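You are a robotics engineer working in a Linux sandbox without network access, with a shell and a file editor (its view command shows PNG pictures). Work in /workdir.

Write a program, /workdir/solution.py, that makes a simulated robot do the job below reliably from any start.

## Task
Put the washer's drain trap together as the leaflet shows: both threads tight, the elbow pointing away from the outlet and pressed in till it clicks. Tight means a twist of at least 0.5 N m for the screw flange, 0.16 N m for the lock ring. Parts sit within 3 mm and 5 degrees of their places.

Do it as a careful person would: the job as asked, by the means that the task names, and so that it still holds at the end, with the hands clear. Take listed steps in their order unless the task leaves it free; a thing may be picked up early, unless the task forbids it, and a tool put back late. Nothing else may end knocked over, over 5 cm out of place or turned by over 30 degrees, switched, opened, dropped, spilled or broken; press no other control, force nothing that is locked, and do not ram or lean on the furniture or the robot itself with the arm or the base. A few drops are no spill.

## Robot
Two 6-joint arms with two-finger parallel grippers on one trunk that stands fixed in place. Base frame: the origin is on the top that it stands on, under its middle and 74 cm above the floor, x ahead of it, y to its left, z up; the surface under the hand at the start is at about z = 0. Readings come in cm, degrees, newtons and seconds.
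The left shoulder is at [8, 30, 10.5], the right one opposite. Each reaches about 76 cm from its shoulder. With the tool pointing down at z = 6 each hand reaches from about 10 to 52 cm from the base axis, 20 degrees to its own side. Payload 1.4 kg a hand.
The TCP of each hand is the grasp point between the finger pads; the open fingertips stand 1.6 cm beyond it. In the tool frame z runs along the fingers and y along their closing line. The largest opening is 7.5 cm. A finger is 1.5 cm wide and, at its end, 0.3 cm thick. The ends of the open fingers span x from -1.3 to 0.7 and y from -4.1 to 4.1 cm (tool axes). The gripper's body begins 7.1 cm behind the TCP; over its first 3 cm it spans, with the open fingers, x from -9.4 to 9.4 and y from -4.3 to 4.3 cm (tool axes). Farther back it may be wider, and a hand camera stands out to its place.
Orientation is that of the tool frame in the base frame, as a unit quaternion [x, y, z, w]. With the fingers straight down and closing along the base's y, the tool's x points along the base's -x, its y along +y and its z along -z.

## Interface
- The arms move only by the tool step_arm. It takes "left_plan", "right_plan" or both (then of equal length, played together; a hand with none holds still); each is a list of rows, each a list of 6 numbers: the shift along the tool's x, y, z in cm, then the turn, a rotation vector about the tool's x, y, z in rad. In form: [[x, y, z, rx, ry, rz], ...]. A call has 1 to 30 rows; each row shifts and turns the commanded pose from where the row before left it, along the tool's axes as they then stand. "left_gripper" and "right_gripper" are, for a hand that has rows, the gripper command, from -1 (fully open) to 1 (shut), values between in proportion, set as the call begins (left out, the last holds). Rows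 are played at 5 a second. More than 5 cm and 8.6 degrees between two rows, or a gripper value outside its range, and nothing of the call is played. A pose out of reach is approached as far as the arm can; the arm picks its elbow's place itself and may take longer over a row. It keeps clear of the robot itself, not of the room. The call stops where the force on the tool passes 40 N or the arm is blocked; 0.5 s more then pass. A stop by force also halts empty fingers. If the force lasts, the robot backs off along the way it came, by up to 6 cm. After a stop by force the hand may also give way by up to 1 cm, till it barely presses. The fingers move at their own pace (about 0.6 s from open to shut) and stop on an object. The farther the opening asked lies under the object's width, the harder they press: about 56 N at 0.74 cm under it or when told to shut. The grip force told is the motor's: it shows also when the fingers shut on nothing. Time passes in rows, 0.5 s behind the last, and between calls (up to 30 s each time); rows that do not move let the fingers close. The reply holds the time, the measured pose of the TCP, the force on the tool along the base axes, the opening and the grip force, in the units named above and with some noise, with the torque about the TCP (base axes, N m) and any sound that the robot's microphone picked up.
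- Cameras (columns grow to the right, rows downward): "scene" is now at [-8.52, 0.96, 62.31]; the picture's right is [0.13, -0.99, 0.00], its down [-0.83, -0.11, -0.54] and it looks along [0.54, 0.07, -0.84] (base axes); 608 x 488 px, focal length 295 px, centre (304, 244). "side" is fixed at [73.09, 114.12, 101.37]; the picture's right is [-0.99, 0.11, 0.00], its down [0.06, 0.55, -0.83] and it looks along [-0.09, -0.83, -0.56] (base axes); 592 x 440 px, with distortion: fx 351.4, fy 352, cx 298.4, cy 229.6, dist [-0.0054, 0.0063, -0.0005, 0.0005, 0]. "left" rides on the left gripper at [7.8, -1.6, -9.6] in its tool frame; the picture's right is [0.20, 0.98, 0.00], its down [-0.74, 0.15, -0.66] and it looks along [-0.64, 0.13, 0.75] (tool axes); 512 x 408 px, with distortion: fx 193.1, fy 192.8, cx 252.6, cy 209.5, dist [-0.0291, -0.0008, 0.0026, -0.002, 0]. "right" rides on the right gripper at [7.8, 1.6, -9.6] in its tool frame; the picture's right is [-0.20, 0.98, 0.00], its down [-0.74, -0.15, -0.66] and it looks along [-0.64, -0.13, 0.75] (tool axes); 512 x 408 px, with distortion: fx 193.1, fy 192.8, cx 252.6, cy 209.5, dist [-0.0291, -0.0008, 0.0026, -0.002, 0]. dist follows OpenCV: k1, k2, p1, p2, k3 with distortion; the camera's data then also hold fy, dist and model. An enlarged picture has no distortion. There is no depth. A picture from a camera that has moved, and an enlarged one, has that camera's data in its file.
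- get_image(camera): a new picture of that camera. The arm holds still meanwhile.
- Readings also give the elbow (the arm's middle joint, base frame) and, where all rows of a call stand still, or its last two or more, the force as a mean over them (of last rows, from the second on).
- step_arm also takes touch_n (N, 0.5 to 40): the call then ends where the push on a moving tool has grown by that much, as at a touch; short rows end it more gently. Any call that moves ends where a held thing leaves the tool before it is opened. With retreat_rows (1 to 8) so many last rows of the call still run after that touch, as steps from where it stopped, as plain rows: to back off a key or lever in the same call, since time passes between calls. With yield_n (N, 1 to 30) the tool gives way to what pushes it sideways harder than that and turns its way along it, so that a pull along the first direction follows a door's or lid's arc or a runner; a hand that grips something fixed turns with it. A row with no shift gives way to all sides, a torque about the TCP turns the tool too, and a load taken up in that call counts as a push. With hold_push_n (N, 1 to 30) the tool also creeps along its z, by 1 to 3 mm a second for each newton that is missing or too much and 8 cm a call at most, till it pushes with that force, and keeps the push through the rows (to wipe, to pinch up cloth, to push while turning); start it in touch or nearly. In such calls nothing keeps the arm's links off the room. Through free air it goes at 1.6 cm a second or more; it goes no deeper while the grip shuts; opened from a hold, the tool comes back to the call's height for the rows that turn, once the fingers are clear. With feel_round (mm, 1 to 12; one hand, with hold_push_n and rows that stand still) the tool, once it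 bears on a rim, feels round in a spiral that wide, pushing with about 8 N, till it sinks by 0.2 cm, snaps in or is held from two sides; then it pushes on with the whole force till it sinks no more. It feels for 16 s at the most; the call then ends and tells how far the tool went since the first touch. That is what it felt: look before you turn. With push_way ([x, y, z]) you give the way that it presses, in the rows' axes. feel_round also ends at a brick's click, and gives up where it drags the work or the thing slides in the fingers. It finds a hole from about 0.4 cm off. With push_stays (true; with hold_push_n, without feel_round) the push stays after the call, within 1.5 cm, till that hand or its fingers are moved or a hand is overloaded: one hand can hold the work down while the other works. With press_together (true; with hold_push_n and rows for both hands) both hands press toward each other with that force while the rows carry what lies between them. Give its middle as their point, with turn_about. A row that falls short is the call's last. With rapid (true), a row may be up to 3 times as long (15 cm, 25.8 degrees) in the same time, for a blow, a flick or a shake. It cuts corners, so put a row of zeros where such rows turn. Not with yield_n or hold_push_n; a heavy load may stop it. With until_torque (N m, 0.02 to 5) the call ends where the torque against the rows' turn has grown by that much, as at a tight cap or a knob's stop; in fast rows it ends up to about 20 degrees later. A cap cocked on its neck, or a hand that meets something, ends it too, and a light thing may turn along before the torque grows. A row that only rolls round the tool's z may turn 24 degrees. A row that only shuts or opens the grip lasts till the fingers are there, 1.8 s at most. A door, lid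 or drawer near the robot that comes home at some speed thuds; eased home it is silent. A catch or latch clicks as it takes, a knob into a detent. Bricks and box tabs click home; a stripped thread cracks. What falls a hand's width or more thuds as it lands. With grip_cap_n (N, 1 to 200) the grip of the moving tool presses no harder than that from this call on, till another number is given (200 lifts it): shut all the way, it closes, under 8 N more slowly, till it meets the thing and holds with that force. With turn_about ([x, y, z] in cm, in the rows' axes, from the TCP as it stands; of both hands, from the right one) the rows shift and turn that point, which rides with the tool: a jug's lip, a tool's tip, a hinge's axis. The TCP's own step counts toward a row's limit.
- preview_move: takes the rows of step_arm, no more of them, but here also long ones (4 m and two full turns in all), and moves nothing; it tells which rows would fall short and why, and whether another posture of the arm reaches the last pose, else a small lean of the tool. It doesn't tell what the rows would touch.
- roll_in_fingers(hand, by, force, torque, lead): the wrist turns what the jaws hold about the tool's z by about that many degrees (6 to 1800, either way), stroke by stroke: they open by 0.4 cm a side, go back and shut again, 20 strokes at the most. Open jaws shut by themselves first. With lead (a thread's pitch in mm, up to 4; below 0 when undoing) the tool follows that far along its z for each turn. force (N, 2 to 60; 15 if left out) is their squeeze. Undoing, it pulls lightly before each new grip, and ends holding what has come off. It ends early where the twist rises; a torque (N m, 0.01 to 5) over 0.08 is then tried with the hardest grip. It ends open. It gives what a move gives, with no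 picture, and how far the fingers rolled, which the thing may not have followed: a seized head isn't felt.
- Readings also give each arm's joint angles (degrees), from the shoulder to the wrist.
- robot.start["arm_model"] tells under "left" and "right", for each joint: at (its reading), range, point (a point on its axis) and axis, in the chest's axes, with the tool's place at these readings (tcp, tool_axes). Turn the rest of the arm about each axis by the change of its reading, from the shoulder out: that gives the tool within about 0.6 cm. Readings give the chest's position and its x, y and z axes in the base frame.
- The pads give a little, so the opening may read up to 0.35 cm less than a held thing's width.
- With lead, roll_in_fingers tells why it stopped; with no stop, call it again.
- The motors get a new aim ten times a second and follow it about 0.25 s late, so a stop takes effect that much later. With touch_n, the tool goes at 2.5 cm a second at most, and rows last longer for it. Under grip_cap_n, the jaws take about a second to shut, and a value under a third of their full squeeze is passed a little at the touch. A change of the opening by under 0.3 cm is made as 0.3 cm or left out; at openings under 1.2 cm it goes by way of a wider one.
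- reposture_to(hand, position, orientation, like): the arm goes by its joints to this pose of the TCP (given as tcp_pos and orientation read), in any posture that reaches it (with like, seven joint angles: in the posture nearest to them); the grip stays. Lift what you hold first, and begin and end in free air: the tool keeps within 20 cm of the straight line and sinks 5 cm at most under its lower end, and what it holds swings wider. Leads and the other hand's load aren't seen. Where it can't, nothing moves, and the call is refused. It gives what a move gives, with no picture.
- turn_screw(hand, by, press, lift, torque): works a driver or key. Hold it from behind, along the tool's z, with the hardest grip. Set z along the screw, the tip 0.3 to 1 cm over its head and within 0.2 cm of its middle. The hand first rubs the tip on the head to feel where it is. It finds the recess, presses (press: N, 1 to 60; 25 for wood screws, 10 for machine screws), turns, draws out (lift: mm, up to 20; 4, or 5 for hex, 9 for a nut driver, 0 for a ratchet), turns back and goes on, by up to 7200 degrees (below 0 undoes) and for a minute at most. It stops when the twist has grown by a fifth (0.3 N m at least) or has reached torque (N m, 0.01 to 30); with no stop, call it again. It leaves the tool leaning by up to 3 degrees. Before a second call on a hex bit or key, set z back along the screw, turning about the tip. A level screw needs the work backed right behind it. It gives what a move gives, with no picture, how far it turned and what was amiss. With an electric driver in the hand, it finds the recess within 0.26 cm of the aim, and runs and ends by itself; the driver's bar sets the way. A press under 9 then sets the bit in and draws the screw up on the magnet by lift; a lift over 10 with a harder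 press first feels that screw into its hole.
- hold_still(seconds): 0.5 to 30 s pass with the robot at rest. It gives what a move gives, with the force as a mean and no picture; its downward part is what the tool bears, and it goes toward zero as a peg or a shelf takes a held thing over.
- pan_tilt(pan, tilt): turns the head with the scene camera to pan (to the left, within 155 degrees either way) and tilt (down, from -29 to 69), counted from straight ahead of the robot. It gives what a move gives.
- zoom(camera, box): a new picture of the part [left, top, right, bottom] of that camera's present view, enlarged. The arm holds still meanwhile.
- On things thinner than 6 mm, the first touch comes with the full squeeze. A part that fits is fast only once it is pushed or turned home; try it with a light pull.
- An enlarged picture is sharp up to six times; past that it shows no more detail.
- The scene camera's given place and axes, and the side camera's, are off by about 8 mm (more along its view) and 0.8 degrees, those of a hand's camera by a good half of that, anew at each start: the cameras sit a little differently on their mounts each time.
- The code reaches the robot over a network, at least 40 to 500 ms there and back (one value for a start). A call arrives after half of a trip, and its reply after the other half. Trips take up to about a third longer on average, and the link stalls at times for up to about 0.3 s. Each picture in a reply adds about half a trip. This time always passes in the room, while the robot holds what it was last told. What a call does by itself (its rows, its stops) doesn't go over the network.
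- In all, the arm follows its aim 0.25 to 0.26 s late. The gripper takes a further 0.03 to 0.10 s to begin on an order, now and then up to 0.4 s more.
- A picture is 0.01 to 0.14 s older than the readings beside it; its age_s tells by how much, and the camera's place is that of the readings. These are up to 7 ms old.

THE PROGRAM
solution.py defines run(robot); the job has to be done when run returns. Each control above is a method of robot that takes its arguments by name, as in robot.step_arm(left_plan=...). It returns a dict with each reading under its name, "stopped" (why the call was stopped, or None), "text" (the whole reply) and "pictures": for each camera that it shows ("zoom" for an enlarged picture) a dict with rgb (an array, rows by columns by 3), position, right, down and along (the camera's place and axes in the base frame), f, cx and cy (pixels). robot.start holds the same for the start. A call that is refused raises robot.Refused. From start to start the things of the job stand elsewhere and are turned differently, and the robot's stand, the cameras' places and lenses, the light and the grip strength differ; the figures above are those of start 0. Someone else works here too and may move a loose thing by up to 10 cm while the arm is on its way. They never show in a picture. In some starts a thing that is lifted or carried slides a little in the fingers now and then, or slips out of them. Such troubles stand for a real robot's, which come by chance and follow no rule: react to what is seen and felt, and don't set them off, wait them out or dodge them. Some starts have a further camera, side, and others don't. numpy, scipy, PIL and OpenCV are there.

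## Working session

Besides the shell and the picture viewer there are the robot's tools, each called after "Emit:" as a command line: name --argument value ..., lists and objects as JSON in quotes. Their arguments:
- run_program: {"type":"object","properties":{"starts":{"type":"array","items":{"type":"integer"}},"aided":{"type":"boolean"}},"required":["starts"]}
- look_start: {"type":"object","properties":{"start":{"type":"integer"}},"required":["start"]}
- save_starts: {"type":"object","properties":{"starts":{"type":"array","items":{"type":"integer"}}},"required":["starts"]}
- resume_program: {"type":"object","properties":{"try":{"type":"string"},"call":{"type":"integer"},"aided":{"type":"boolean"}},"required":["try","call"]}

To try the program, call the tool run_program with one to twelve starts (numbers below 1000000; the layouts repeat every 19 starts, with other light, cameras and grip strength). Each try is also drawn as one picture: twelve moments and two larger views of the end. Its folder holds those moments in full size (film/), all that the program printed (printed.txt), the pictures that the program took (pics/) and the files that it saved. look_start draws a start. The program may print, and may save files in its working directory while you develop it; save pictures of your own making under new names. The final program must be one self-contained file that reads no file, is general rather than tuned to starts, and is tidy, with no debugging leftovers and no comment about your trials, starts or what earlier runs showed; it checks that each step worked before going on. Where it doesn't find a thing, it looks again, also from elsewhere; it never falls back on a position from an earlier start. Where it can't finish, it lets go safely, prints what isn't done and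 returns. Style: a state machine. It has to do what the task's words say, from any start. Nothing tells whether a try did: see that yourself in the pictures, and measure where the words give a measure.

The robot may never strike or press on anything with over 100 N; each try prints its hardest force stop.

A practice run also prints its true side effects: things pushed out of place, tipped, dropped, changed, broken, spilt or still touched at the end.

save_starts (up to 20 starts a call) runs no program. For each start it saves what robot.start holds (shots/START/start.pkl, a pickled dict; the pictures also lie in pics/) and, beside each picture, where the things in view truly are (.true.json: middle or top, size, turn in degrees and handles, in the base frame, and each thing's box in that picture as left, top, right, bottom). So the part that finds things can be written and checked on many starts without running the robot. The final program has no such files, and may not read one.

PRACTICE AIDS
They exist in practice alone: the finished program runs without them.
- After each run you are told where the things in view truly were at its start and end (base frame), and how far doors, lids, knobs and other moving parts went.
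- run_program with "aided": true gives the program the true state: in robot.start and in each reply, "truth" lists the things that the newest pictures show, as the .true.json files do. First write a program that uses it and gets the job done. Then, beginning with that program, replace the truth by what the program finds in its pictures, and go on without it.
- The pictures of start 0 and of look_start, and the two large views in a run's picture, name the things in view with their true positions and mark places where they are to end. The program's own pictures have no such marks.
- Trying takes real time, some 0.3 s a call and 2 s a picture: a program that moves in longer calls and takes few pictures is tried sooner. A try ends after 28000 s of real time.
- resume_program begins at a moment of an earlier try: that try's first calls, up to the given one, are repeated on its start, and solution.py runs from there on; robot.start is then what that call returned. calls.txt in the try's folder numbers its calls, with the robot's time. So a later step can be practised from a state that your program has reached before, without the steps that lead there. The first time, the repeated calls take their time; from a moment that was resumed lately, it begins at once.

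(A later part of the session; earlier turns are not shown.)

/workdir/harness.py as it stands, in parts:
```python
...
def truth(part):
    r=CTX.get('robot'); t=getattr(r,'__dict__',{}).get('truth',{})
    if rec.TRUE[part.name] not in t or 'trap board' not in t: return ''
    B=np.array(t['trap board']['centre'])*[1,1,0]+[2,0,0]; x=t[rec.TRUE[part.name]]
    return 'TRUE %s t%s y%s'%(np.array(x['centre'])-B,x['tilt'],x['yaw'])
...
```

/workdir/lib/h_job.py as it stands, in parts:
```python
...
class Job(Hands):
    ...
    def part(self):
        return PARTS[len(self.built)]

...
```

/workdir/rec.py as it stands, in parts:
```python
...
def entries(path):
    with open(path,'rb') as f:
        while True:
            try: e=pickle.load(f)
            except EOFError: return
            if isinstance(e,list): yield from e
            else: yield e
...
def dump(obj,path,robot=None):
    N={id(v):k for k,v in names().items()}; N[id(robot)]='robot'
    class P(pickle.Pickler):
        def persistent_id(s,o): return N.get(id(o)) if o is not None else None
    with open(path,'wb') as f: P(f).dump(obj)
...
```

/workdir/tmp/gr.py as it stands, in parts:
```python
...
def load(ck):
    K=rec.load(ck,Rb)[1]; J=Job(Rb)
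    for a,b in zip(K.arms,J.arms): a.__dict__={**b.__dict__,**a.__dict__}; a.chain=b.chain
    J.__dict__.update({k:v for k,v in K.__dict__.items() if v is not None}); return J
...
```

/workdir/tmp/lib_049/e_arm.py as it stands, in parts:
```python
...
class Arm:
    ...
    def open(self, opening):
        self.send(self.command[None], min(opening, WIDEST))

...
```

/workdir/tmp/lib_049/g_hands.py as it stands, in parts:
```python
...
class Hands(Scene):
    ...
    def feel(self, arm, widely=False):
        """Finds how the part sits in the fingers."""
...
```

```bash
cd /workdir && sed -n '604,760p' runs/052_start117/out.txt | grep -v "fit station" | sed -E "s/\{'touching.*\}//; s/ M\[[^]]*\]//" | cut -c1-215
```

```text
== #469 lockring pick cpu96 wall1538 t742
  #470 r n19  tool(-12.61 -43.90 30.54 t131.5@-22 y-22) w5.60 g0 F[-0.2  0.9 -3. ] 
  #471 l n1 open7.5  tool(-4.64 11.52 22.46 t140.8@-69 y-108) w7.50 g0 F[-0.6  1.  -0.4] 
  #472 preview left q[ 14. -36. 141.  68. -15. -93.] True
  #473 l n20  tool(-18.45 26.27 12.17 t159.4@69 y31) w7.50 g0 F[0.6 0.2 2.2] 
  #474 fit lock ring v1 s0.57 k0.90 e52 sh1.00 (-16.46 27.70 0.73 t12.2@171 y-94) c[-16.81  27.75   2.39] from(-16.30 27.73 0.96 t13.2@174 y-94) TRUE [-16.8  27.8   2.3] t13 y161.0
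  #475 l n7  tool(-17.79 26.69 9.63 t158.8@70 y31) w7.50 g0 F[-0.4 -1.7  2.3] left hand out of reach, approached as far as the arm can: row 4 (row 4: the arm would meet the robot's body; short by 0.6 cm and 0.0 degr
  #476 fit lock ring v1 s0.61 k0.93 e58 sh1.00 (-16.32 27.84 0.94 t12.4@174 y-94) c[-16.68  27.87   2.6 ] from(-16.46 27.70 0.73 t12.2@171 y-94) TRUE [-16.8  27.8   2.3] t13 y161.0
  #477 l n8  tool(-17.63 26.83 9.68 t158.1@67 y27) w7.50 g0 F[-0.3 -0.9  2.3] left hand out of reach, approached as far as the arm can: row 7 (row 7: the arm would meet the robot's body; short by 0.5 cm and 0.0 degr
PRINT Setback: the left arm cannot get there.
   at settle:265 < seize:297 < pick:118
== #477 lockring recover cpu97 wall1558 t758
  #479 l n1  tool(-17.68 26.86 9.24 t158.4@69 y29) w7.50 g0 F[ 0.1 -0.1  0. ] 
  #480 l n1 open7.5  tool(-17.68 26.86 9.24 t158.4@69 y29) w7.50 g0 F[ 0.3 -1.5  0.9] 
  #481 l n6  tool(-18.39 26.10 13.13 t158.5@68 y28) w7.50 g0 F[-2.3  2.3 -3.9] 
== #481 lockring find_again cpu97 wall1564 t763
  #482 l n1  tool(-18.79 26.01 14.27 t155.0@57 y6) w7.50 g0 F[-0.5  2.3 -3.4] 
  #483 l n21  tool(-17.21 25.60 19.03 t154.3@19 y79) w7.50 g0 F[-0.3  1.9 -4.5] 
  #485 l n2  tool(-17.18 25.37 19.23 t154.1@17 y70) w7.50 g0 F[-1.4 -0.6 -2.9] 
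  #486 l n11  tool(-16.28 24.28 17.07 t161.0@18 y0) w7.50 g0 F[-0.5 -1.4  2.9] 
  #487 l n2  tool(-15.72 24.26 16.90 t162.1@18 y-10) w7.50 g0 F[-0.1 -0.1  2.5] 
  #488 fit lock ring v1 s0.51 k0.60 e32 sh1.00 (-16.30 27.76 0.76 t12.8@175 y-112) c[-16.67  27.79   2.42] from(-16.12 27.26 0.83 t18.0@157 y-113) TRUE [-16.8  27.8   2.3] t13 y161.0
  #488 fit lock ring v1 s0.41 k0.54 e8 sh1.00 (-18.31 27.30 3.11 t107.0@-5 y83) c[-16.69  27.15   2.62] from(-18.49 27.27 3.30 t108.0@-0 y90) TRUE [-16.8  27.8   2.3] t13 y161.0
  #488 fit lock ring v1 s0.26 k0.45 e1 sh0.97 (-16.91 27.74 4.37 t160.2@-72 y-167) c[-16.73  27.19   2.77] from(-17.00 28.10 4.46 t162.0@45 y-45) TRUE [-16.8  27.8   2.3] t13 y161.0
  #489 l n4  tool(-17.53 27.66 17.80 t155.7@13 y3) w7.50 g0 F[ 1.8 -1.4  3.5] 
  #490 l n4  tool(-19.19 30.80 16.59 t155.5@10 y22) w7.50 g0 F[ 1.1 -1.9  1.7] 
  #491 fit lock ring v1 s0.54 k0.83 e36 sh1.00 (-16.11 27.64 0.91 t12.3@176 y-68) c[-16.48  27.67   2.57] from(-15.88 27.40 1.02 t18.0@157 y-113) TRUE [-16.8  27.8   2.3] t13 y161.0
  #491 fit lock ring v1 s0.36 k0.69 e6 sh1.00 (-17.63 29.17 3.49 t108.7@-64 y27) c[-16.93  27.72   2.94] from(-17.21 26.52 3.46 t108.0@90 y180) TRUE [-16.8  27.8   2.3] t13 y161.0
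  #491 fit lock ring v1 s0.30 k0.60 e3 sh1.00 (-16.73 27.53 4.71 t162.8@160 y73) c[-17.21  27.7    3.09] from(-15.94 27.40 4.25 t162.0@-0 y-90) TRUE [-16.8  27.8   2.3] t13 y161.0
  #491 fit lock ring v2 s0.53 k0.72 e68 sh1.00 (-16.22 27.69 0.86 t12.4@175 y-69) c[-16.58  27.72   2.52] from(-16.30 27.76 0.76 t12.8@175 y-112) TRUE [-16.8  27.8   2.3] t13 y161.0
== #491 lockring pick cpu100 wall1589 t778
  #492 l n1 open7.5  tool(-19.12 30.90 16.61 t155.3@9 y22) w7.50 g0 F[ 1.5 -1.2  2.4] 
  #493 preview left q[ 39. -32. 140.  68.  32.  98.] True
  #494 l n8  tool(-18.26 27.56 12.00 t149.5@-40 y-20) w7.50 g0 F[1.5 0.1 1.8] 
  #495 fit lock ring v1 s0.45 k0.90 e32 sh1.00 (-16.28 27.66 0.83 t12.2@176 y-69) c[-16.64  27.68   2.49] from(-16.22 27.69 0.86 t12.4@175 y-69) TRUE [-16.8  27.8   2.3] t13 y161.0
  #495 fit lock ring v1 s0.45 k0.90 e32 sh1.00 (-16.28 27.66 0.82 t12.2@176 y-69) c[-16.64  27.68   2.48] from(-16.22 27.69 0.86 t12.4@175 y-69) TRUE [-16.8  27.8   2.3] t13 y161.0
  #496 l n7  tool(-17.46 27.90 8.98 t149.0@-39 y-18) w7.50 g0 F[-1.3  1.4  1.1] left hand out of reach, approached as far as the arm can: row 5 (row 5: the arm would meet the robot's body; short by 0.9 cm and 0.0 de
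  #497 fit lock ring v1 s0.52 k0.90 e43 sh1.00 (-16.20 27.62 0.99 t12.1@176 y-69) c[-16.55  27.65   2.65] from(-16.28 27.66 0.83 t12.2@176 y-69) TRUE [-16.8  27.8   2.3] t13 y161.0
  #498 l n7  tool(-17.29 27.92 8.29 t149.0@-39 y-18) w7.50 g0 F[-1.   2.   2.3] left hand out of reach, approached as far as the arm can: row 7 (row 7: the arm would meet the robot's body; short by 0.4 cm and 0.0 de
PRINT Setback: the left arm cannot get there.
   at settle:265 < seize:297 < pick:118
== #498 lockring recover cpu102 wall1605 t789
  #500 l n1  tool(-17.31 27.92 7.91 t149.2@-40 y-19) w7.50 g0 F[-1.1 -0.3  0.8] 
  #501 l n1 open7.5  tool(-17.32 27.92 7.91 t149.2@-40 y-19) w7.50 g0 F[ 0.5 -2.  -0.5] 
  #502 l n6  tool(-17.62 26.95 11.84 t149.0@-39 y-18) w7.50 g0 F[-1.7  1.7 -2.8] 
== #502 lockring find_again cpu102 wall1610 t794
  #503 l n2  tool(-18.28 26.85 14.20 t144.8@-21 y20) w7.50 g0 F[ 1.  -1.7 -2.8] 
  #504 l n5  tool(-18.61 28.47 17.82 t157.5@19 y86) w7.50 g0 F[-1.4  2.1 -3.9] 
  #506 l n1  tool(-18.59 31.26 16.88 t159.7@29 y102) w7.50 g0 F[0.9 0.  1.4] 
  #507 fit lock ring v1 s0.54 k0.68 e36 sh1.00 (-16.36 27.69 0.76 t12.5@175 y-90) c[-16.73  27.73   2.42] from(-16.47 27.49 1.02 t18.0@135 y-135) TRUE [-16.8  27.8   2.3] t13 y161.0
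  #507 fit lock ring v1 s0.32 k0.59 e3 sh1.00 (-17.82 26.88 3.62 t114.8@65 y154) c[-17.17  28.27   2.91] from(-17.98 26.84 3.54 t108.0@68 y158) TRUE [-16.8  27.8   2.3] t13 y161.0
  #507 fit lock ring v1 s0.36 k0.64 e8 sh1.00 (-17.08 27.78 4.62 t155.9@-31 y-129) c[-16.49  27.42   3.07] from(-16.81 27.42 4.25 t162.0@-23 y-113) TRUE [-16.8  27.8   2.3] t13 y161.0
  #508 l n8  tool(-18.85 26.57 18.83 t149.4@17 y29) w7.50 g0 F[ 0.4  0.  -3.3] 
  #509 l n7  tool(-18.41 20.42 20.12 t149.8@1 y-50) w7.50 g0 F[ 0.7  1.7 -2.9] 
  #510 fit lock ring v1 s0.55 k0.69 e36 sh1.00 (-16.38 27.72 0.64 t12.2@174 y-90) c[-16.74  27.76   2.3 ] from(-16.29 27.31 0.83 t18.0@157 y-113) TRUE [-16.8  27.8   2.3] t13 y161.0
  #510 fit lock ring v1 s0.31 k0.41 e4 sh1.00 (-17.66 25.56 3.16 t95.0@71 y161) c[-17.1   27.16   3.01] from(-17.81 25.54 3.00 t90.0@68 y158) TRUE [-16.8  27.8   2.3] t13 y161.0
  #510 fit lock ring v1 s0.28 k0.47 e2 sh1.00 (-16.84 27.23 4.73 t158.8@-128 y148) c[-17.22  26.75   3.15] from(-17.23 27.39 4.46 t162.0@-90 y180) TRUE [-16.8  27.8   2.3] t13 y161.0
  #510 fit lock ring v2 s0.54 k0.69 e71 sh1.00 (-16.38 27.70 0.68 t12.2@174 y-90) c[-16.73  27.73   2.34] from(-16.36 27.69 0.76 t12.5@175 y-90) TRUE [-16.8  27.8   2.3] t13 y161.0
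== #510 lockring pick cpu106 wall1630 t804
  #511 l n1 open7.5  tool(-18.40 20.16 20.28 t149.7@0 y-53) w7.50 g0 F[-0.3  2.3 -3.9] 
  #512 preview left q[ 39. -42. 145.  62.  31.  66.] False
  #513 l n1 open2.2  tool(-18.41 19.95 20.33 t149.6@-1 y-56) w2.30 g0 F[ 0.7  1.6 -2.2] 
  #514 preview left q[ 11. -38. 138.  65. -14. -69.] True
  #515 l n5  tool(-17.08 26.94 14.06 t155.2@51 y21) w2.30 g0 F[ 1.2 -1.7  1.7] 
  #516 fit lock ring v1 s0.59 k0.85 e54 sh1.00 (-16.49 27.76 0.63 t12.4@173 y-90) c[-16.85  27.8    2.29] from(-16.38 27.70 0.68 t12.2@174 y-90) TRUE [-16.8  27.8   2.3] t13 y161.0
  #517 l n7  tool(-15.96 26.96 8.12 t154.5@53 y23) w2.30 g0 F[-0.7  2.5  2.1] 
  #518 fit lock ring v1 s0.60 k0.85 e54 sh0.99 (-16.35 27.81 0.67 t12.3@175 y-90) c[-16.71  27.84   2.33] from(-16.49 27.76 0.63 t12.4@173 y-90) TRUE [-16.8  27.8   2.3] t13 y161.0
  #519 l n3  tool(-15.44 26.94 6.82 t154.0@53 y23) w2.30 g0 F[-0.7  1.3  3.2] 
  #520 l n1  tool(-15.31 26.99 6.83 t153.8@53 y23) w2.30 g0 F[-0.6  1.1  2.4] 
  #521 l n1  tool(-15.44 27.01 6.63 t153.9@53 y24) w2.30 g0 F[ 0.5 -1.1  1.7] 
  #522 l n3  tool(-15.17 26.97 5.68 t153.8@53 y24) w2.30 g0 F[ 0.8 -0.6  2.6] 
  #523 l n1  tool(-15.01 26.99 5.30 t154.2@54 y25) w2.30 g0 F[-0.3  0.5  1. ] 
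  #524 l n1  tool(-15.01 26.95 5.20 t154.2@54 y25) w2.30 g0 F[-0.2  2.6  1.1] 
  #525 l n1  tool(-15.10 26.93 5.06 t154.4@54 y26) w2.30 g0 F[2.7 0.3 1.8] 
  #526 l n4 open0.0 {'grip_cap_n': 25} tool(-15.10 26.92 5.02 t154.4@54 y26) w0.78 g40 F[0.  0.2 0.2] 
  #527 l n6  tool(-15.05 26.89 8.43 t154.5@54 y26) w0.78 g40 F[-2.2  0.4 -3.5] 
  #528 fit lock ring v1 s0.25 k0.70 e0 sh0.80 (-16.89 27.55 4.25 t8.2@163 y-90) c[-17.12  27.62   5.93] from(-16.31 27.76 4.08 t12.2@174 y-90) TRUE [-17.2  27.5   6. ] t2 y174.0
  #528 fit lock ring v1 s0.35 k0.49 e4 sh0.74 (-16.96 27.17 4.69 t36.9@100 y-92) c[-17.14  28.18   6.05] from(-16.31 27.76 4.08 t12.2@174 y-90) TRUE [-17.2  27.5   6. ] t2 y174.0
== #528 lockring carry cpu108 wall1667 t827
  #529 l n7  tool(-9.57 23.32 18.03 t138.7@20 y-24) w0.78 g39 F[-0.2  1.5 -1.8] 
  #530 l n18  tool(-0.13 10.90 30.60 t106.1@-16 y-18) w0.78 g40 F[-1.4  1.1 -4.1] 
  #531 l n9  tool(-3.16 -0.63 19.24 t123.5@-37 y-34) w0.78 g40 F[0.3 1.2 1.9] 
  #532 fit lock ring v1 s0.35 k0.39 e3 sh0.75 (-0.19 0.10 16.65 t2.6@-28 y151) c[-0.12  0.06 18.35] from(-0.15 0.14 16.62 t0.6@-15 y151) TRUE [-0.8  0.4 17.9] t38 y60.0
  #532 fit lock ring v1 s0.36 k0.45 e4 sh0.73 (-0.24 0.09 16.57 t6.7@-7 y151) c[-0.04  0.07 18.26] from(-0.15 0.14 16.62 t0.6@-15 y151) TRUE [-0.8  0.4 17.9] t38 y60.0
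  #533 r n14  tool(-4.92 -12.28 23.86 t139.8@57 y36) w5.60 g0 F[-2.6 -2.5 -4.2] 
  #535 fit lock ring v2 s0.24 k0.43 e-1 sh0.77 (-0.31 0.09 16.51 t2.9@-26 y151) c[-0.23  0.05 18.21] from(-0.19 0.10 16.65 t2.6@-28 y151) TRUE [-0.8  0.3 17.9] t38 y60.0
  #535 fit lock ring v2 s0.24 k0.41 e-1 sh0.72 (-0.26 0.03 16.63 t4.0@-6 y151) c[-0.14  0.02 18.33] from(-0.19 0.10 16.65 t2.6@-28 y151) TRUE [-0.8  0.3 17.9] t38 y60.0
== #535 lockring align cpu111 wall1716 t842
  #536 l n5  tool(-2.94 -1.01 19.07 t119.0@-38 y-35) w0.78 g39 F[0.1 0.8 5.2] 
  #537 l n5  tool(-2.97 -1.27 19.02 t118.3@-39 y-36) w0.78 g40 F[-0.1  1.   6.3] 
  #538 l n5  tool(-2.49 -1.36 19.02 t117.5@-38 y-35) w0.78 g40 F[ 0.9 -0.4  6. ] 
  #539 l n5  tool(-2.39 -1.37 19.04 t117.6@-38 y-35) w0.78 g40 F[ 3.  -1.3  6.1] 
  #541 fit lock ring v2 s0.21 k0.39 e-3 sh0.74 (0.68 -0.44 16.50 t2.2@144 y150) c[ 0.63 -0.4  18.2 ] from(0.69 -0.65 16.52 t2.9@142 y150) TRUE [-0.1 -0.1 17.8] t41 y64.0
  #541 fit lock ring v2 s0.26 k0.41 e1 sh0.73 (0.30 -0.20 16.35 t4.8@-138 y150) c[ 0.19 -0.29 18.04] from(0.69 -0.65 16.52 t2.9@142 y150) TRUE [-0.1 -0.1 17.8] t41 y64.0
  #542 l n5  tool(-1.81 -1.29 19.06 t115.7@-40 y-40) w0.78 g39 F[-0.1 -0.1  6.4] 
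  #543 l n5  tool(-1.76 -1.23 19.06 t115.7@-40 y-41) w0.78 g40 F[-0.2  0.   8.5] 
  #544 l n5  tool(-1.72 -1.24 19.06 t115.5@-39 y-41) w0.78 g40 F[0.4 1.1 7.9] 
  #545 l n5  tool(-1.82 -1.34 19.07 t115.6@-40 y-42) w0.78 g40 F[0.7 0.6 6.3] 
  #547 fit lock ring v2 s0.22 k0.40 e-2 sh0.75 (0.67 -0.38 16.23 t2.7@150 y150) c[ 0.6  -0.34 17.93] from(0.78 -0.43 16.18 t2.6@142 y150) TRUE [ 0.4 -0.1 17.6] t40 y64.0
  #547 fit lock ring v2 s0.25 k0.42 e0 sh0.72 (0.54 -0.44 16.36 t2.2@118 y150) c[ 0.51 -0.38 18.06] from(0.78 -0.43 16.18 t2.6@142 y150) TRUE [ 0.4 -0.1 17.6] t40 y64.0
  #548 l n5  tool(-1.81 -1.29 19.09 t115.7@-40 y-43) w0.78 g40 F[-0.8  2.3  7.1] 
  #549 l n5  tool(-1.67 -1.32 19.06 t115.5@-40 y-42) w0.78 g40 F[1.2 1.1 7.7] 
  #550 l n5  tool(-1.69 -1.32 19.07 t115.6@-40 y-42) w0.78 g40 F[0.4 1.7 7.8] 
  #551 l n5  tool(-1.68 -1.42 18.99 t115.7@-40 y-42) w0.78 g40 F[-0.1  1.4  7.7] 
  #553 fit lock ring v2 s0.22 k0.41 e-2 sh0.72 (0.70 -0.53 16.23 t2.6@144 y150) c[ 0.64 -0.48 17.93] from(0.76 -0.47 16.13 t2.6@143 y150) TRUE [ 0.5 -0.3 17.6] t40 y65.0
  #553 fit lock ring v2 s0.24 k0.43 e-1 sh0.73 (0.68 -0.55 16.30 t5.5@156 y150) c[ 0.53 -0.48 17.99] from(0.76 -0.47 16.13 t2.6@143 y150) TRUE [ 0.5 -0.3 17.6] t40 y65.0
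  #554 l n5  tool(-1.74 -1.53 19.05 t115.5@-40 y-42) w0.78 g39 F[0.  1.7 7.6] 
  #555 l n5  tool(-1.71 -1.50 19.04 t115.5@-40 y-43) w0.78 g39 F[0.1 1.4 7.8] 
  #556 l n5  tool(-1.71 -1.48 19.02 t115.2@-40 y-43) w0.78 g40 F[0.2 1.3 7.4] 
  #557 l n5  tool(-1.75 -1.44 19.07 t115.5@-40 y-43) w0.78 g40 F[0.3 1.4 8.2] 
  #559 fit lock ring v2 s0.25 k0.41 e-0 sh0.72 (0.58 -0.51 16.32 t2.7@135 y150) c[ 0.53 -0.45 18.01] from(0.63 -0.56 16.28 t2.8@139 y150) TRUE [ 0.5 -0.2 17.6] t40 y64.0
  #559 fit lock ring v2 s0.25 k0.41 e0 sh0.72 (0.59 -0.49 16.29 t4.3@154 y150) c[ 0.48 -0.44 17.98] from(0.63 -0.56 16.28 t2.8@139 y150) TRUE [ 0.5 -0.2 17.6] t40 y64.0
  #560 l n5  tool(-1.64 -1.37 19.08 t115.3@-40 y-42) w0.78 g40 F[-0.8  1.3  6.4] 
  #561 l n5  tool(-1.62 -1.39 19.05 t115.3@-40 y-42) w0.78 g40 F[-0.1  2.2  6.8] 
  #562 l n5  tool(-1.53 -1.40 19.07 t115.4@-40 y-41) w0.78 g40 F[-0.7  1.6  9.2] 
  #563 l n5  tool(-1.53 -1.40 19.07 t115.4@-40 y-41) w0.78 g39 F[-0.7  2.8  9. ] 
  #565 fit lock ring v2 s0.24 k0.41 e-1 sh0.72 (0.71 -0.49 16.33 t2.7@139 y150) c[ 0.65 -0.44 18.03] from(0.77 -0.50 16.34 t2.8@144 y150) TRUE [ 0.6 -0.3 17.6] t40 y65.0
  #565 fit lock ring v2 s0.24 k0.40 e-1 sh0.71 (0.70 -0.48 16.31 t3.2@147 y150) c[ 0.62 -0.43 18.01] from(0.77 -0.50 16.34 t2.8@144 y150) TRUE [ 0.6 -0.3 17.6] t40 y65.0
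  #566 l n5  tool(-1.54 -1.40 19.08 t115.4@-40 y-41) w0.78 g40 F[-0.2  0.8  7.6] 
  #567 l n5  tool(-1.54 -1.42 19.07 t115.4@-40 y-41) w0.78 g40 F[-0.4  2.2  8.9] 
  #568 l n5  tool(-1.58 -1.43 19.06 t115.5@-40 y-41) w0.78 g39 F[-0.9  1.1  6.7] 
  #569 l n5  tool(-1.58 -1.44 19.04 t115.5@-40 y-41) w0.78 g40 F[0.6 1.3 9.1] 
  #571 fit lock ring v2 s0.24 k0.42 e-0 sh0.70 (0.65 -0.52 16.32 t2.4@142 y150) c[ 0.6  -0.48 18.02] from(0.65 -0.52 16.31 t2.6@144 y150) TRUE [ 0.6 -0.3 17.6] t40 y65.0
  #571 fit lock ring v2 s0.24 k0.43 e-1 sh0.73 (0.52 -0.50 16.37 t4.1@149 y150) c[ 0.41 -0.44 18.06] from(0.65 -0.52 16.31 t2.6@144 y150) TRUE [ 0.6 -0.3 17.6] t40 y65.0
PRINT Setback: the lock ring could not be lined up.
   at align:190
== #571 lockring recover cpu121 wall2075 t894
  #573 l n1  tool(-1.64 -1.45 18.84 t115.7@-40 y-41) w0.78 g39 F[-1.3  1.3 -1.9] 
  #574 l n4  tool(-1.67 -1.41 20.52 t116.2@-40 y-41) w0.80 g39 F[-0.3 -0.1 -3.9] 
  #575 fit lock ring v1 s0.50 k0.50 e10 sh0.79 (0.98 -0.54 17.83 t5.9@-4 y151) c[ 1.16 -0.56 19.52] from(0.51 -0.49 17.77 t1.8@130 y150) TRUE [ 0.5 -0.2 19.3] t39 y65.0
== #575 lockring carry cpu121 wall2110 t900
  #576 l n2  tool(-2.78 -0.47 21.46 t110.0@-38 y-38) w0.78 g40 F[ 3.6 -1.1  2.1] 
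  #577 l n2  tool(-2.98 -0.74 18.98 t112.2@-38 y-36) w0.78 g40 F[0.3 0.2 1.6] 
  #578 fit lock ring v1 s0.39 k0.47 e6 sh0.79 (-0.03 0.07 16.54 t1.2@-9 y150) c[ 0.01  0.07 18.24] from(-0.05 0.10 16.54 t0.7@-28 y150) TRUE [-0.6  0.4 17.9] t44 y65.0
  #578 fit lock ring v1 s0.40 k0.50 e6 sh0.76 (-0.01 0.05 16.56 t1.5@19 y150) c[ 0.03  0.06 18.26] from(-0.05 0.10 16.54 t0.7@-28 y150) TRUE [-0.6  0.4 17.9] t44 y65.0
  #579 r n3  tool(-3.58 -11.57 23.80 t139.4@56 y48) w5.60 g0 F[-3.9 -1.4 -4.1] 
  #581 fit lock ring v2 s0.23 k0.50 e-1 sh0.77 (-0.06 0.19 16.49 t1.5@-14 y150) c[-0.02  0.18 18.19] from(-0.03 0.07 16.54 t1.2@-9 y150) TRUE [-0.6  0.4 17.9] t44 y65.0
  #581 fit lock ring v2 s0.27 k0.49 e1 sh0.76 (-0.24 0.27 16.42 t0.9@-162 y150) c[-0.26  0.27 18.12] from(-0.03 0.07 16.54 t1.2@-9 y150) TRUE [-0.6  0.4 17.9] t44 y65.0
== #581 lockring align cpu124 wall2138 t905
  #582 l n5  tool(-2.40 -1.31 18.88 t111.0@-39 y-37) w0.78 g40 F[0.6 0.9 4.2] 
  #583 l n5  tool(-2.33 -1.36 18.83 t110.1@-38 y-38) w0.78 g40 F[0.5 2.3 4.8] 
```

```bash
cd /workdir
cat rec.py tmp/gr.py; sed -n '/^def slide/,$p' lib/c_vision.py
```

```text
"dev: records calls; replays them offline"
import pickle,copy
class Rec:
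    def __init__(s,robot):
        s.r=robot; s.start=robot.start; s.Refused=robot.Refused; s.i=0; s.f=open('log.pkl','wb'); s.truth={}; s.put(('start',{},robot.start))
    def put(s,e):
        pickle.dump(e,s.f); s.f.flush()
        if isinstance(e[2],dict):
            for t in e[2].get('truth') or []: s.truth[t['name']]=t
    def __getattr__(s,n):
        f=getattr(s.r,n)
        def g(**k):
            try: r=f(**k)
            except s.Refused as x: s.put((n,k,str(x))); s.i+=1; raise
            s.i+=1; s.put((n,k,r)); return r
        return g
    def save(s): s.f.close()
def entries(path):
    with open(path,'rb') as f:
        while True:
            try: e=pickle.load(f)
            except EOFError: return
            if isinstance(e,list): yield from e
            else: yield e
class Replay:
    class Refused(Exception): pass
    def __init__(s,path,skip=0):
        s.log=entries(path); s.start=next(s.log)[2]; s.i=0
        for _ in range(skip): s.start=next(s.log)[2]
    def __getattr__(s,n):
        def g(**k):
            s.i+=1; e=next(s.log); assert e[0]==n,(s.i,e[0],n)
            if isinstance(e[2],str): raise s.Refused(e[2])
            return e[2]
        return g
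def names():
    import d_things,f_scene
    return {k:v for m in (d_things,f_scene) for k,v in vars(m).items() if isinstance(v,d_things.Shape)}
def dump(obj,path,robot=None):
    N={id(v):k for k,v in names().items()}; N[id(robot)]='robot'
    class P(pickle.Pickler):
        def persistent_id(s,o): return N.get(id(o)) if o is not None else None
    with open(path,'wb') as f: P(f).dump(obj)
def load(path,robot=None):
    N=names(); N['robot']=robot
    class U(pickle.Unpickler):
        def persistent_load(s,k): return N[k]
    return U(open(path,'rb')).load()
TRUE={'cup':'water seal cup','gasket':'flange gasket','flange':'screw flange','pipe':'odour pipe','basket':'lint basket','lock ring':'lock ring','bush':'rubber bush','elbow':'hose elbow'}
import sys,glob,time; sys.path[:0]=['/workdir/lib','/workdir']
import pickle,rec
from h_job import *
from itertools import islice
np.set_printoptions(suppress=True,linewidth=200,precision=1)
class Rb:
    start=pickle.load(open('/workdir/shots/1/start.pkl','rb')); Refused=KeyError
def load(ck):
    K=rec.load(ck,Rb)[1]; J=Job(Rb)
    for a,b in zip(K.arms,J.arms): a.__dict__={**b.__dict__,**a.__dict__}; a.chain=b.chain
    J.__dict__.update({k:v for k,v in K.__dict__.items() if v is not None}); return J
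def body(J,arm,q,w):
    c,r=arm.balls(q,w); g=[(sh.gap(apply(inv(T),c[:-12]),50)-r[:-12]).min() for sh,T in J.things()[:3]]
    for a in J.arms:
        oc,orr=a.balls(q if a is arm else np.array([20 * np.sign(a.chain.base[1]), -35, 82, 88, 0, 0]) * DEG)
        g.append((norm(c[:-12,None]-oc[-5:])-r[:-12,None]-orr[-5:]).min())
    return np.array(g)
def show(J,part,n=4):
    T=J.poses[part]; t=time.process_time()
    print(part.name,'at',apply(inv(J.arms[0].stand),apply(T,part.centre)),'tilt %.0f'%(tilt_of(T)/DEG))
    for g in islice(J.grasps(part,T),n):
        tool=T@g.tool; q=g.arm.joints_for(tool)
        print('   ',g.arm.side,'grip',part.grips.index(g.grip),'lean %.0f'%(180-tilt_of(tool)/DEG),'room %.2f'%J.room_for(g,part,T),'direct' if J.yaw_for(g,part,inv(g.tool)) is not None else 'DETOUR',q/DEG,'m%.0f'%(g.arm.chain.margin(q)/DEG),body(J,g.arm,q,g.opening),'cpu%.1f'%(time.process_time()-t))
if __name__=='__main__':
  for s,name in ((22,'basket'),(28,'basket'),(31,'lockring'),(32,'elbow'),(34,'lockring'),(27,'flange'),(33,'basket')):
    J=load(sorted(glob.glob('runs/037_start%d/ck_*_%s_pick.pkl'%(s,name)))[0]); print('==',s); show(J,J.part)
def slide(view, shape, T, reach, grain):
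    """The best match of a shape moved across the view by up to `reach`, in steps of about `grain`: score, pose."""
    outline = Outline(view, shape, T)
    if len(outline.points) < 12:
        return -1., T
    per_cm = view.f / view.depth(apply(T, shape.centre))
    scale = 1 / max(1, round(per_cm * grain))
    span = max(1, int(reach * per_cm * scale))
    layers, pixels = view.edge_maps(scale), outline.pixels
    layer = (heading_of(outline.normals) / np.pi * 12).round().astype(int) % 12
    weights = outline.lengths / outline.lengths.sum()
    if shape.tint and outline.contour.any():
        like = cv2.resize(view.likeness(shape.tint), layers.shape[:0:-1], interpolation=cv2.INTER_AREA)
        rim, out = pixels[outline.contour], outline.normals[outline.contour] * 1.5 / scale
        share = .4 * weights[outline.contour] / weights[outline.contour].sum()
        layers, pixels = np.concatenate([layers, like[None]]), np.concatenate([pixels, rim - out, rim + out])
        layer, weights = np.r_[layer, np.full(2 * len(rim), 12)], np.r_[weights, share, -share]
    u, v = np.clip((pixels + .5) * scale, 0, np.array(layers.shape[:0:-1]) - 1).astype(int).T
    windows = sliding_window_view(np.pad(layers, ((0, 0), (span, span), (span, span))), (2 * span + 1,) * 2, (1, 2))
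    scores = np.tensordot(weights.astype(np.float32), windows[layer, v, u], 1)
    step = (np.array(np.unravel_index(scores.argmax(), scores.shape))[::-1] - span) / scale / per_cm
    return float(scores.max()), pose(p=view.camera[:3, :2] @ step) @ T


@dataclass
class Fit:
    pose: np.ndarray
    score: float            # how well the edges match, 0 to 1, in the views that show the shape
    share: float            # how much of the outline the best view shows
    colour: float           # how well its colour matches, 0 to 1
    evidence: float         # the length of matched edges, less a toll on all that should show
    information: np.ndarray


def best_of(fits):
    return max(fits, key=lambda found: found.evidence)


def fit(views, shapes, guess, doubt, starts=None, coarse=.15, pivot=None):
    """Fits one pose to the edges in all views. The guess has covariance `doubt`; each view may differ by its slack."""
    shapes = shapes if isinstance(shapes, list) else [shapes] * len(views)
    pivot = shapes[0].centre if pivot is None else pivot
    poses = [guess] + (list(starts) if starts else [guess] * len(views))
    for stage in (1., .6, .35, 0.):
        widths = [max(1.2, 3 * stage, max(stage * coarse, .025) * view.f / max(view.depth(apply(guess, pivot)), 5))
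                  for view in views]
        outlines = [Outline(*each) for each in zip(views, shapes, poses[1:])]
        usable = [k for k, outline in enumerate(outlines) if len(outline.points) >= 12]
        if not usable:
            return Fit(guess, 0., 0., 0., -np.inf, np.zeros((6, 6)))
        peaks = {k: outlines[k].peaks(views[k], shapes[k].tint, int(2.5 * widths[k] + 1)) for k in usable}
        for _ in range(4):
            about = apply(poses[0], pivot)
            A, b = np.zeros((len(poses), 6, len(poses), 6)), np.zeros((len(poses), 6))
            A[0, :, 0] = inv(doubt)
            b[0] = inv(doubt) @ twist_to(poses[0], guess, about)
            information, matched = np.zeros((6, 6)), 0.
            for k, view in enumerate(views, 1):
                tie = inv(view.slack)
                A[0, :, 0] += tie
                A[k, :, k], A[0, :, k], A[k, :, 0] = tie, -tie, -tie
                b[k] = tie @ twist_to(poses[k], poses[0], about)
                b[0] -= b[k]
                if k - 1 in usable:
                    H, g, trust = outlines[k - 1].pull(view, poses[k], peaks[k - 1], widths[k - 1], about)
                    A[k, :, k] += H
                    b[k] += g
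                    information, matched = information + H, matched + trust
            steps = np.linalg.solve(A.reshape(b.size, -1), b.ravel()).reshape(-1, 6)
            poses = [nudge(T, step, about) for T, step in zip(poses, steps)]
    due = sum(outlines[k].weights.sum() for k in usable)
    lining = np.concatenate([outlines[k].lining(views[k], shapes[k].tint) for k in usable])
    return Fit(poses[0], matched / due, max(outline.share for outline in outlines), lining.sum() / (len(lining) + 1),
               matched - .25 * due, information)


def locate(views, shape, guesses, doubt, reach, grain=.12, broods=0, pivot=None):
    """Slides guesses over the views, tries random variations of the best ones, then fits those that match most."""
    def tried(guess, starts, reach):
        scores, starts = zip(*[slide(view, shape, T, reach, grain) for view, T in zip(views, starts)])
        return sum(scores), guess, starts

    pivot = shape.centre if pivot is None else pivot
    random = np.random.default_rng(0)
    best = sorted((tried(guess, [guess] * len(views), reach) for guess in guesses), key=lambda each: -each[0])[:4]
    for size in np.geomspace(1, .3, broods):
        for _, guess, starts in (best * 20)[:20]:
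            twist = size * random.multivariate_normal(np.zeros(6), doubt)
            starts = [nudge(T, twist, apply(T, pivot)) for T in starts]
            best.append(tried(guess, starts, min(reach, .5 + norm(twist[:3]) + 5 * norm(twist[3:]))))
        best = sorted(best, key=lambda each: -each[0])[:4]
    return best_of([fit(views, shape, guess, doubt, starts, 1.3 * grain, pivot) for _, guess, starts in best[:3]])
```

```bash
cd /workdir && sed -n '760,925p' runs/052_start117/out.txt | grep -v "fit station" | grep -E "fit|==|PRINT|preview|open" | sed -E "s/\{'touching.*\}//; s/ M\[[^]]*\]//; s/ from\([^)]*\)//; s/fit lock ring//" | cut -c1-150 | awk 'NR<14 || NR>34'; ls runs/052_start117/dbg | grep -E "^05(28|32|35)"
```

```text
  #587  v2 s0.24 k0.41 e-1 sh0.80 (0.46 -0.33 16.32 t2.5@159 y150) c[ 0.39 -0.31 18.02] TRUE [ 0.1  0.  17.7] t45 y66.0
  #587  v2 s0.23 k0.40 e-1 sh0.77 (0.27 -0.21 16.34 t1.4@177 y150) c[ 0.22 -0.21 18.03] TRUE [ 0.1  0.  17.7] t45 y66.0
  #593  v2 s0.21 k0.40 e-3 sh0.79 (0.59 -0.33 16.33 t2.6@146 y150) c[ 0.53 -0.28 18.03] TRUE [ 0.2 -0.1 17.7] t45 y66.0
  #593  v2 s0.22 k0.40 e-2 sh0.70 (0.32 -0.32 16.31 t5.4@157 y150) c[ 0.17 -0.26 18.01] TRUE [ 0.2 -0.1 17.7] t45 y66.0
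  #599  v2 s0.23 k0.43 e-1 sh0.77 (0.65 -0.45 16.31 t3.2@144 y150) c[ 0.58 -0.39 18.01] TRUE [ 0.3 -0.2 17.7] t45 y66.0
  #599  v2 s0.24 k0.43 e-1 sh0.77 (0.74 -0.37 16.32 t4.6@162 y150) c[ 0.61 -0.33 18.02] TRUE [ 0.3 -0.2 17.7] t45 y66.0
  #605  v2 s0.19 k0.35 e-4 sh0.68 (0.56 -0.50 16.32 t2.2@150 y150) c[ 0.5  -0.47 18.01] TRUE [ 0.2 -0.1 17.7] t44 y66.0
  #605  v2 s0.20 k0.32 e-3 sh0.68 (0.30 -0.43 16.32 t3.3@-170 y150) c[ 0.2  -0.45 18.01] TRUE [ 0.2 -0.1 17.7] t44 y66.0
PRINT Setback: the lock ring is not seen in the fingers.
== #605 lockring recover cpu131 wall2358 t940
  #609  v1 s0.45 k0.51 e8 sh0.79 (0.60 -0.43 17.77 t4.0@18 y150) c[ 0.71 -0.39 19.46] TRUE [ 0.1 -0.1 19.3] t44 y65.0
  #609  v1 s0.48 k0.51 e9 sh0.77 (0.72 -0.54 17.87 t5.0@48 y150) c[ 0.82 -0.43 19.57] TRUE [ 0.1 -0.1 19.3] t44 y65.0
== #609 lockring carry cpu132 wall2382 t945
== #655 lockring set_down cpu146 wall2701 t1008
  #661 l n1 open1.6  tool(-8.89 -22.74 5.49 t120.2@-42 y-43) w1.60 g0 F[-0.8  1.1  1.1] 
== #662 lockring find_again cpu146 wall2743 t1024
  #667  v1 s0.53 k0.70 e35 sh1.00 (-5.99 -22.75 0.93 t1.2@23 y0) c[ -5.96 -22.73   2.63] TRUE [ -5.8 -22.8   2.6] t0 y41.0
  #667  v1 s0.38 k0.56 e9 sh1.00 (-7.33 -24.33 4.07 t113.6@47 y137) c[ -6.26 -23.2    3.38] TRUE [ -5.8 -22.8   2.6] t0 y41.0
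  #667  v1 s0.34 k0.61 e5 sh1.00 (-5.93 -23.02 4.64 t154.9@-157 y114) c[ -6.6 -23.3   3.1] TRUE [ -5.8 -22.8   2.6] t0 y41.0
  #669  v1 s0.52 k0.77 e34 sh1.00 (-6.08 -22.65 0.90 t1.1@9 y-0) c[ -6.05 -22.64   2.6 ] TRUE [ -5.8 -22.8   2.6] t0 y41.0
  #669  v1 s0.37 k0.57 e8 sh1.00 (-7.76 -24.19 4.40 t116.6@38 y125) c[ -6.57 -23.25   3.64] TRUE [ -5.8 -22.8   2.6] t0 y41.0
  #669  v1 s0.22 k0.53 e-1 sh0.61 (-6.73 -23.32 4.18 t176.9@-157 y-134) c[ -6.81 -23.36   2.48] TRUE [ -5.8 -22.8   2.6] t0 y41.0
  #669  v2 s0.52 k0.74 e69 sh1.00 (-6.03 -22.69 0.91 t1.1@14 y0) c[ -6.   -22.68   2.61] TRUE [ -5.8 -22.8   2.6] t0 y41.0
== #669 lockring pick cpu149 wall2761 t1036
  #671 r n1 open7.5  tool(-9.92 -28.65 18.37 t154.8@79 y158) w7.50 g0 F[ 3.  -1.9  3. ] 
  #672 preview right q[ 29.  -6. 124.  37.  -2.  -2.] True
  #674  v1 s0.43 k0.69 e30 sh1.00 (-5.93 -22.74 0.95 t1.1@24 y0) c[ -5.9  -22.73   2.64] TRUE [ -5.8 -22.8   2.6] t0 y41.0
  #674  v1 s0.43 k0.69 e29 sh1.00 (-5.93 -22.74 0.95 t1.1@23 y-0) c[ -5.9  -22.73   2.65] TRUE [ -5.8 -22.8   2.6] t0 y41.0
  #676  v1 s0.59 k0.85 e52 sh1.00 (-5.95 -22.68 0.92 t0.8@25 y0) c[ -5.93 -22.68   2.62] TRUE [ -5.8 -22.8   2.6] t0 y41.0
  #683 r n4 open0.0 {'grip_cap_n': 25} tool(-6.41 -23.01 3.04 t154.5@30 y31) w5.92 g21 F[ 0.5 -0.4 -0.1] 
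  #685  v1 s0.55 k0.54 e42 sh0.97 (-6.12 -22.82 4.24 t1.1@41 y0) c[ -6.1  -22.8    5.94] TRUE [ -6.  -22.9   6. ] t1 y41.0
== #685 lockring carry cpu151 wall2797 t1059
  #689  v1 s0.53 k0.49 e40 sh0.97 (0.09 -0.03 16.23 t0.8@37 y20) c[ 0.11 -0.02 17.93] TRUE [ 0.1 -0.1 17.9] t1 y61.0
  #692  v2 s0.54 k0.59 e40 sh0.97 (0.01 -0.07 16.28 t1.5@41 y20) c[ 0.04 -0.04 17.98] TRUE [ 0.1 -0.1 18. ] t0 y61.0
== #692 lockring align cpu152 wall2822 t1071
  #695  v2 s0.52 k0.56 e39 sh0.97 (-0.07 0.09 14.79 t1.0@35 y20) c[-0.05  0.11 16.49] TRUE [ 0.   0.1 16.4] t0 y61.0
  #699  v2 s0.52 k0.56 e39 sh0.97 (0.02 0.08 15.23 t0.1@-149 y20) c[ 0.02  0.08 16.93] TRUE [ 0.1  0.1 16.9] t1 y61.0
== #699 lockring insert cpu153 wall2838 t1078
  #702  v2 s0.53 k0.58 e42 sh0.97 (0.03 0.05 14.28 t0.4@-146 y20) c[ 0.02  0.04 15.98] TRUE [ 0.1  0.  15.9] t2 y61.0
0528_148_lockring_0.jpg
0528_149_lockring_0.jpg
0532_150_lockring_0.jpg
0532_151_lockring_0.jpg
0535_152_lockring_0.jpg
0535_152_lockring_1.jpg
0535_153_lockring_0.jpg
0535_153_lockring_1.jpg
```

```bash
cd /workdir && python - <<'E'
import cv2,numpy as np
d='runs/052_start117/dbg/'
n=['0528_148_lockring_0','0528_149_lockring_0','0535_152_lockring_0','0535_152_lockring_1']
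im=[cv2.resize(cv2.imread(d+x+'.jpg'),(500,400)) for x in n]
cv2.imwrite('tmp/m.png',np.vstack([np.hstack(im[:2]),np.hstack(im[2:])]))
E
grep -h -A1 -E "open0.0.*grip_cap_n" runs/04[0-9]_start*/out.txt runs/052*/out.txt 2>/dev/null | grep -E "open0.0.*'grip_cap_n': 25" | grep -E " w0\.[0-9]+ " | cut -c1-110 | head
```

```text
  #940 l n4 open0.0 {'grip_cap_n': 25} tool(-15.37 29.53 5.29 t149.4@-40 y-17) w0.73 g47 F[ 0.  -0.6 -0.1] M[0
  #967 l n4 open0.0 {'grip_cap_n': 25} tool(-17.29 29.71 4.90 t149.7@-26 y-12) w0.80 g42 F[-1.5  0.9  0.6] M[ 
  #507 l n4 open0.0 {'grip_cap_n': 25} tool(-15.11 26.97 5.20 t149.9@-43 y-14) w0.81 g46 F[0.9 2.3 2.4] M[ 0.0
  #489 l n4 open0.0 {'grip_cap_n': 25} tool(-15.28 29.57 5.17 t150.0@-41 y-19) w0.78 g30 F[-0.9 -0.9  0.7] M[ 
  #526 l n4 open0.0 {'grip_cap_n': 25} tool(-15.10 26.92 5.02 t154.4@54 y26) w0.78 g40 F[0.  0.2 0.2] M[ 0.01 
```

View /workdir/tmp/m.png

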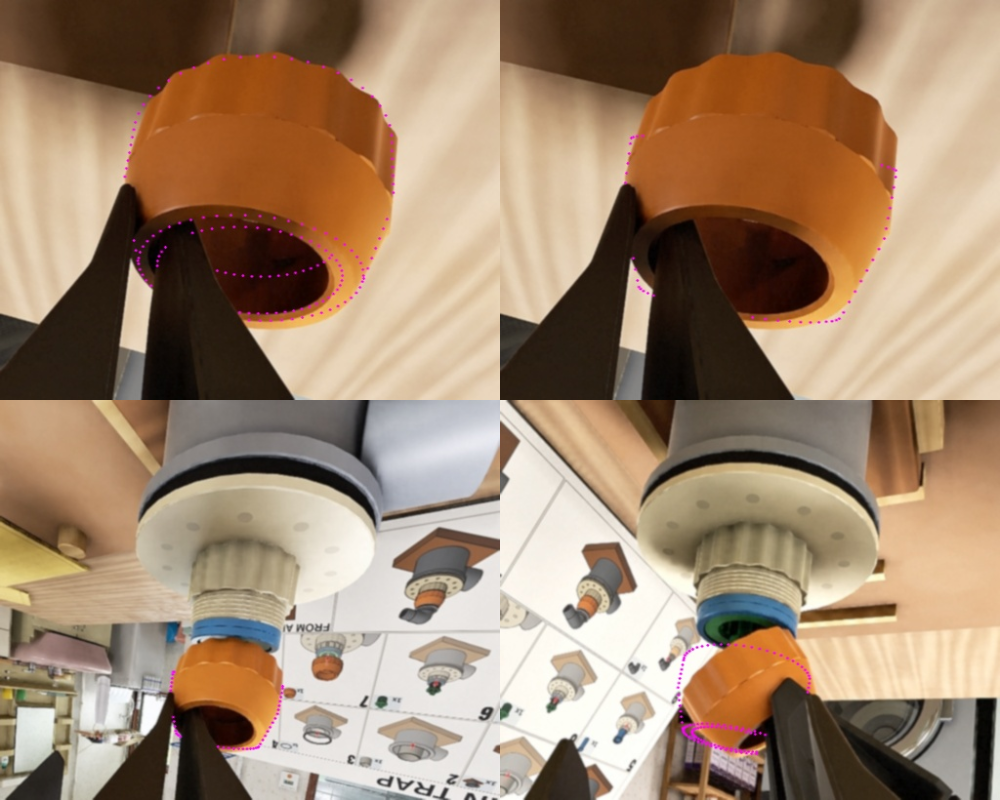

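```bash
cd /workdir && ls -d runs/*/log.pkl | sed 's/_start.*//' | uniq -c | tail -14; sed -n '/^class Outline/,/^def slide/p' lib/c_vision.py | head -60; df -h /workdir | tail -1
```

```text
      1 runs/033
      1 runs/035
      6 runs/036
     11 runs/037
      7 runs/039
     12 runs/040
     12 runs/041
     12 runs/042
      1 runs/045
     12 runs/046
     12 runs/047
      2 runs/048
      1 runs/050
      2 runs/052
class Outline:
    """The edges of a shape that a view should show. On the contour the pixel normals point outward."""

    def __init__(self, view, shape, T):
        eye = apply(inv(T), view.camera[:3, 3])
        points, tangents, normals, weights = shape.edges(eye)
        lifted = points + .03 * normals
        keep = weights > 0
        keep[keep] = shape.hits(eye, lifted[keep]) > 1
        in_all = weights[keep].sum()
        keep[keep] = view.shows(apply(T, lifted[keep]), but=shape)
        self.share = weights[keep].sum() / max(in_all, 1e-9)
        points, tangents, weights = points[keep], tangents[keep], weights[keep]
        pixels = view.project(apply(T, points))
        along = (view.project(apply(T, points + .01 * tangents)) - pixels) * 100
        normals, side = unit(along)[:, ::-1] * [1, -1], np.zeros(len(points))
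        if shape.tint or shape.plain:
            aside = .06 * normals @ view.camera[:3, :2].T @ T[:3, :3]
            side = 1. * np.isfinite(shape.hits(eye, points - aside)) - np.isfinite(shape.hits(eye, points + aside))
        used = (side != 0) | (not shape.plain)
        self.index = np.flatnonzero(keep)[used]
        self.points, self.pixels, self.contour = points[used], pixels[used], side[used] != 0
        self.normals = (normals * np.where(side < 0, -1, 1)[:, None])[used]
        self.lengths = (weights * norm(along))[used]
        self.weights = np.minimum(self.lengths, 8) / 8

    def peaks(self, view, tint, reach):
        """Offsets along the normals, and strengths, of the four clearest edges near each point."""
        steps = np.arange(-reach - 3, reach + 4.)
        across = self.pixels[:, None] + steps[:, None] * self.normals[:, None]
        along = self.normals[:, None, ::-1] * [-1.5, 1.5]
        colour = sum(sample(view.image, across + k * along) for k in (-1, 0, 1))[:, 1:-1] / 3
        slope = np.sqrt(((colour[:, 2:] - colour[:, :-2]) ** 2).mean(2) * 31 / (colour[:, 1:-1].mean(2) + 25))
        a, b, c = slope[:, :-2], slope[:, 1:-1], slope[:, 2:]
        offsets = steps[3:-3] + np.clip(.5 * (a - c) / np.minimum(a - 2 * b + c, -1e-6), -1, 1)
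        strengths = np.where((b > a) & (b >= c), b * b / (b * b + 20), 0)
        if tint:
            like = sample(view.likeness(tint), across)
            inner, outer = like[:, :-6], like[:, 6:]
            strengths *= np.where(self.contour[:, None], (.4 + .6 * inner) * (1 - .35 * outer),
                                  .4 + .6 * np.maximum(inner, outer))
        best = np.argsort(-strengths, 1)[:, :4]
        return np.take_along_axis(offsets, best, 1), np.take_along_axis(strengths, best, 1)

    def lining(self, view, tint):
        """How well the pixels just inside the contour suit a tint."""
        return sample(view.likeness(tint), self.pixels[None] - 4 * self.normals)[0, self.contour] if tint else []

    def pull(self, view, T, peaks, width, pivot):
        """Normal equations for a twist of the shape onto the edges within about `width` pixels, and the match."""
        points = apply(T, self.points)
        pixels = view.project(points)
        misses = peaks[0] - ((pixels - self.pixels) * self.normals).sum(1)[:, None]
        trust = peaks[1] * np.exp(-.5 * (misses / width) ** 2)
        miss, trust = misses[np.arange(len(trust)), trust.argmax(1)], trust.max(1) * self.weights
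        slope = np.c_[self.normals * view.f, -(self.normals * (pixels - view.middle)).sum(1)]
        slope = slope @ view.camera[:3, :3].T / view.depth(points)[:, None]
        J = np.c_[slope, np.cross(points - pivot, slope)]
        weighted = J.T * trust / (2 * width) ** 2
        return weighted @ J, weighted @ miss, trust.sum()
/dev/vda        252G   36G   46G  44% /
```

```bash
cd /workdir && cat > tmp/heldset.py <<'E'
import sys,glob,re,os; sys.path[:0]=['/workdir/tmp']
from gr import *
out=[]
for d in sorted(glob.glob('runs/04[0-7]_start*')+glob.glob('runs/05[02]_start*')):
    if not os.path.exists(d+'/log.pkl'): continue
    cks=sorted(glob.glob(d+'/ck_*.pkl')); want={}
    states=[l.split()[1:4] for l in open(d+'/out.txt') if l.startswith('== #')]
    if not states or states[0][0]!='#0': continue
    for a,b in zip(states,states[1:]):
        if a[2]=='pick' and b[2]=='carry': want[int(b[0][1:])]='%s/ck_%04d_%s_carry.pkl'%(d,int(b[0][1:]),b[1])
    for i,e in enumerate(rec.entries(d+'/log.pkl')):
        if i in want and e[0]=='zoom':
            try:
                x=rec.load(want[i],Rb); J=load(want[i]); arm=J.arm; part=arm.load; t=x[3]
                if 'trap board' not in t: continue
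                names=[u['name'] for u in e[2].get('truth') or []]
                if rec.TRUE[part.name] not in names: continue
                B=np.array(t['trap board']['centre'])*[1,1,0]+[2,0,0]; u=t[rec.TRUE[part.name]]
                pic=e[2]['pictures']['zoom']
                out.append(dict(ck=want[i],pic=pic,centre=np.array(u['centre'])-B,tilt=u['tilt'],part=part.name,width=arm.width))
            except Exception as ex: print('skip',want[i],repr(ex)[:80])
pickle.dump(out,open('tmp/held.pkl','wb'))
from collections import Counter
print(len(out),Counter(o['part'] for o in out))
E
OMP_NUM_THREADS=1 timeout 550 python tmp/heldset.py 2>&1 | tail -5; ls -la tmp/held.pkl
```

```text
skip runs/052_start136/ck_0380_basket_carry.pkl AttributeError("Can't get attribute 'Refused' on <module '__main__' from '/workd
skip runs/052_start136/ck_0456_lockring_carry.pkl AttributeError("Can't get attribute 'Refused' on <module '__main__' from '/workd
skip runs/052_start136/ck_0572_bush_carry.pkl AttributeError("Can't get attribute 'Refused' on <module '__main__' from '/workd
skip runs/052_start136/ck_0616_elbow_carry.pkl AttributeError("Can't get attribute 'Refused' on <module '__main__' from '/workd
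0 Counter()
-rw-r--r-- 1 agent agent 5 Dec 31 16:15 tmp/held.pkl
```

```bash
cd /workdir && sed -i 's/^out=\[\]/class Refused(Exception): pass\nout=[]/' tmp/heldset.py && OMP_NUM_THREADS=1 timeout 550 python tmp/heldset.py 2>&1 | tail -5; ls -la tmp/held.pkl
```

```text
627 Counter({'cup': 103, 'pipe': 88, 'flange': 85, 'basket': 82, 'lock ring': 78, 'elbow': 68, 'bush': 63, 'gasket': 60})
-rw-r--r-- 1 agent agent 395216004 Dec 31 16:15 tmp/held.pkl
```

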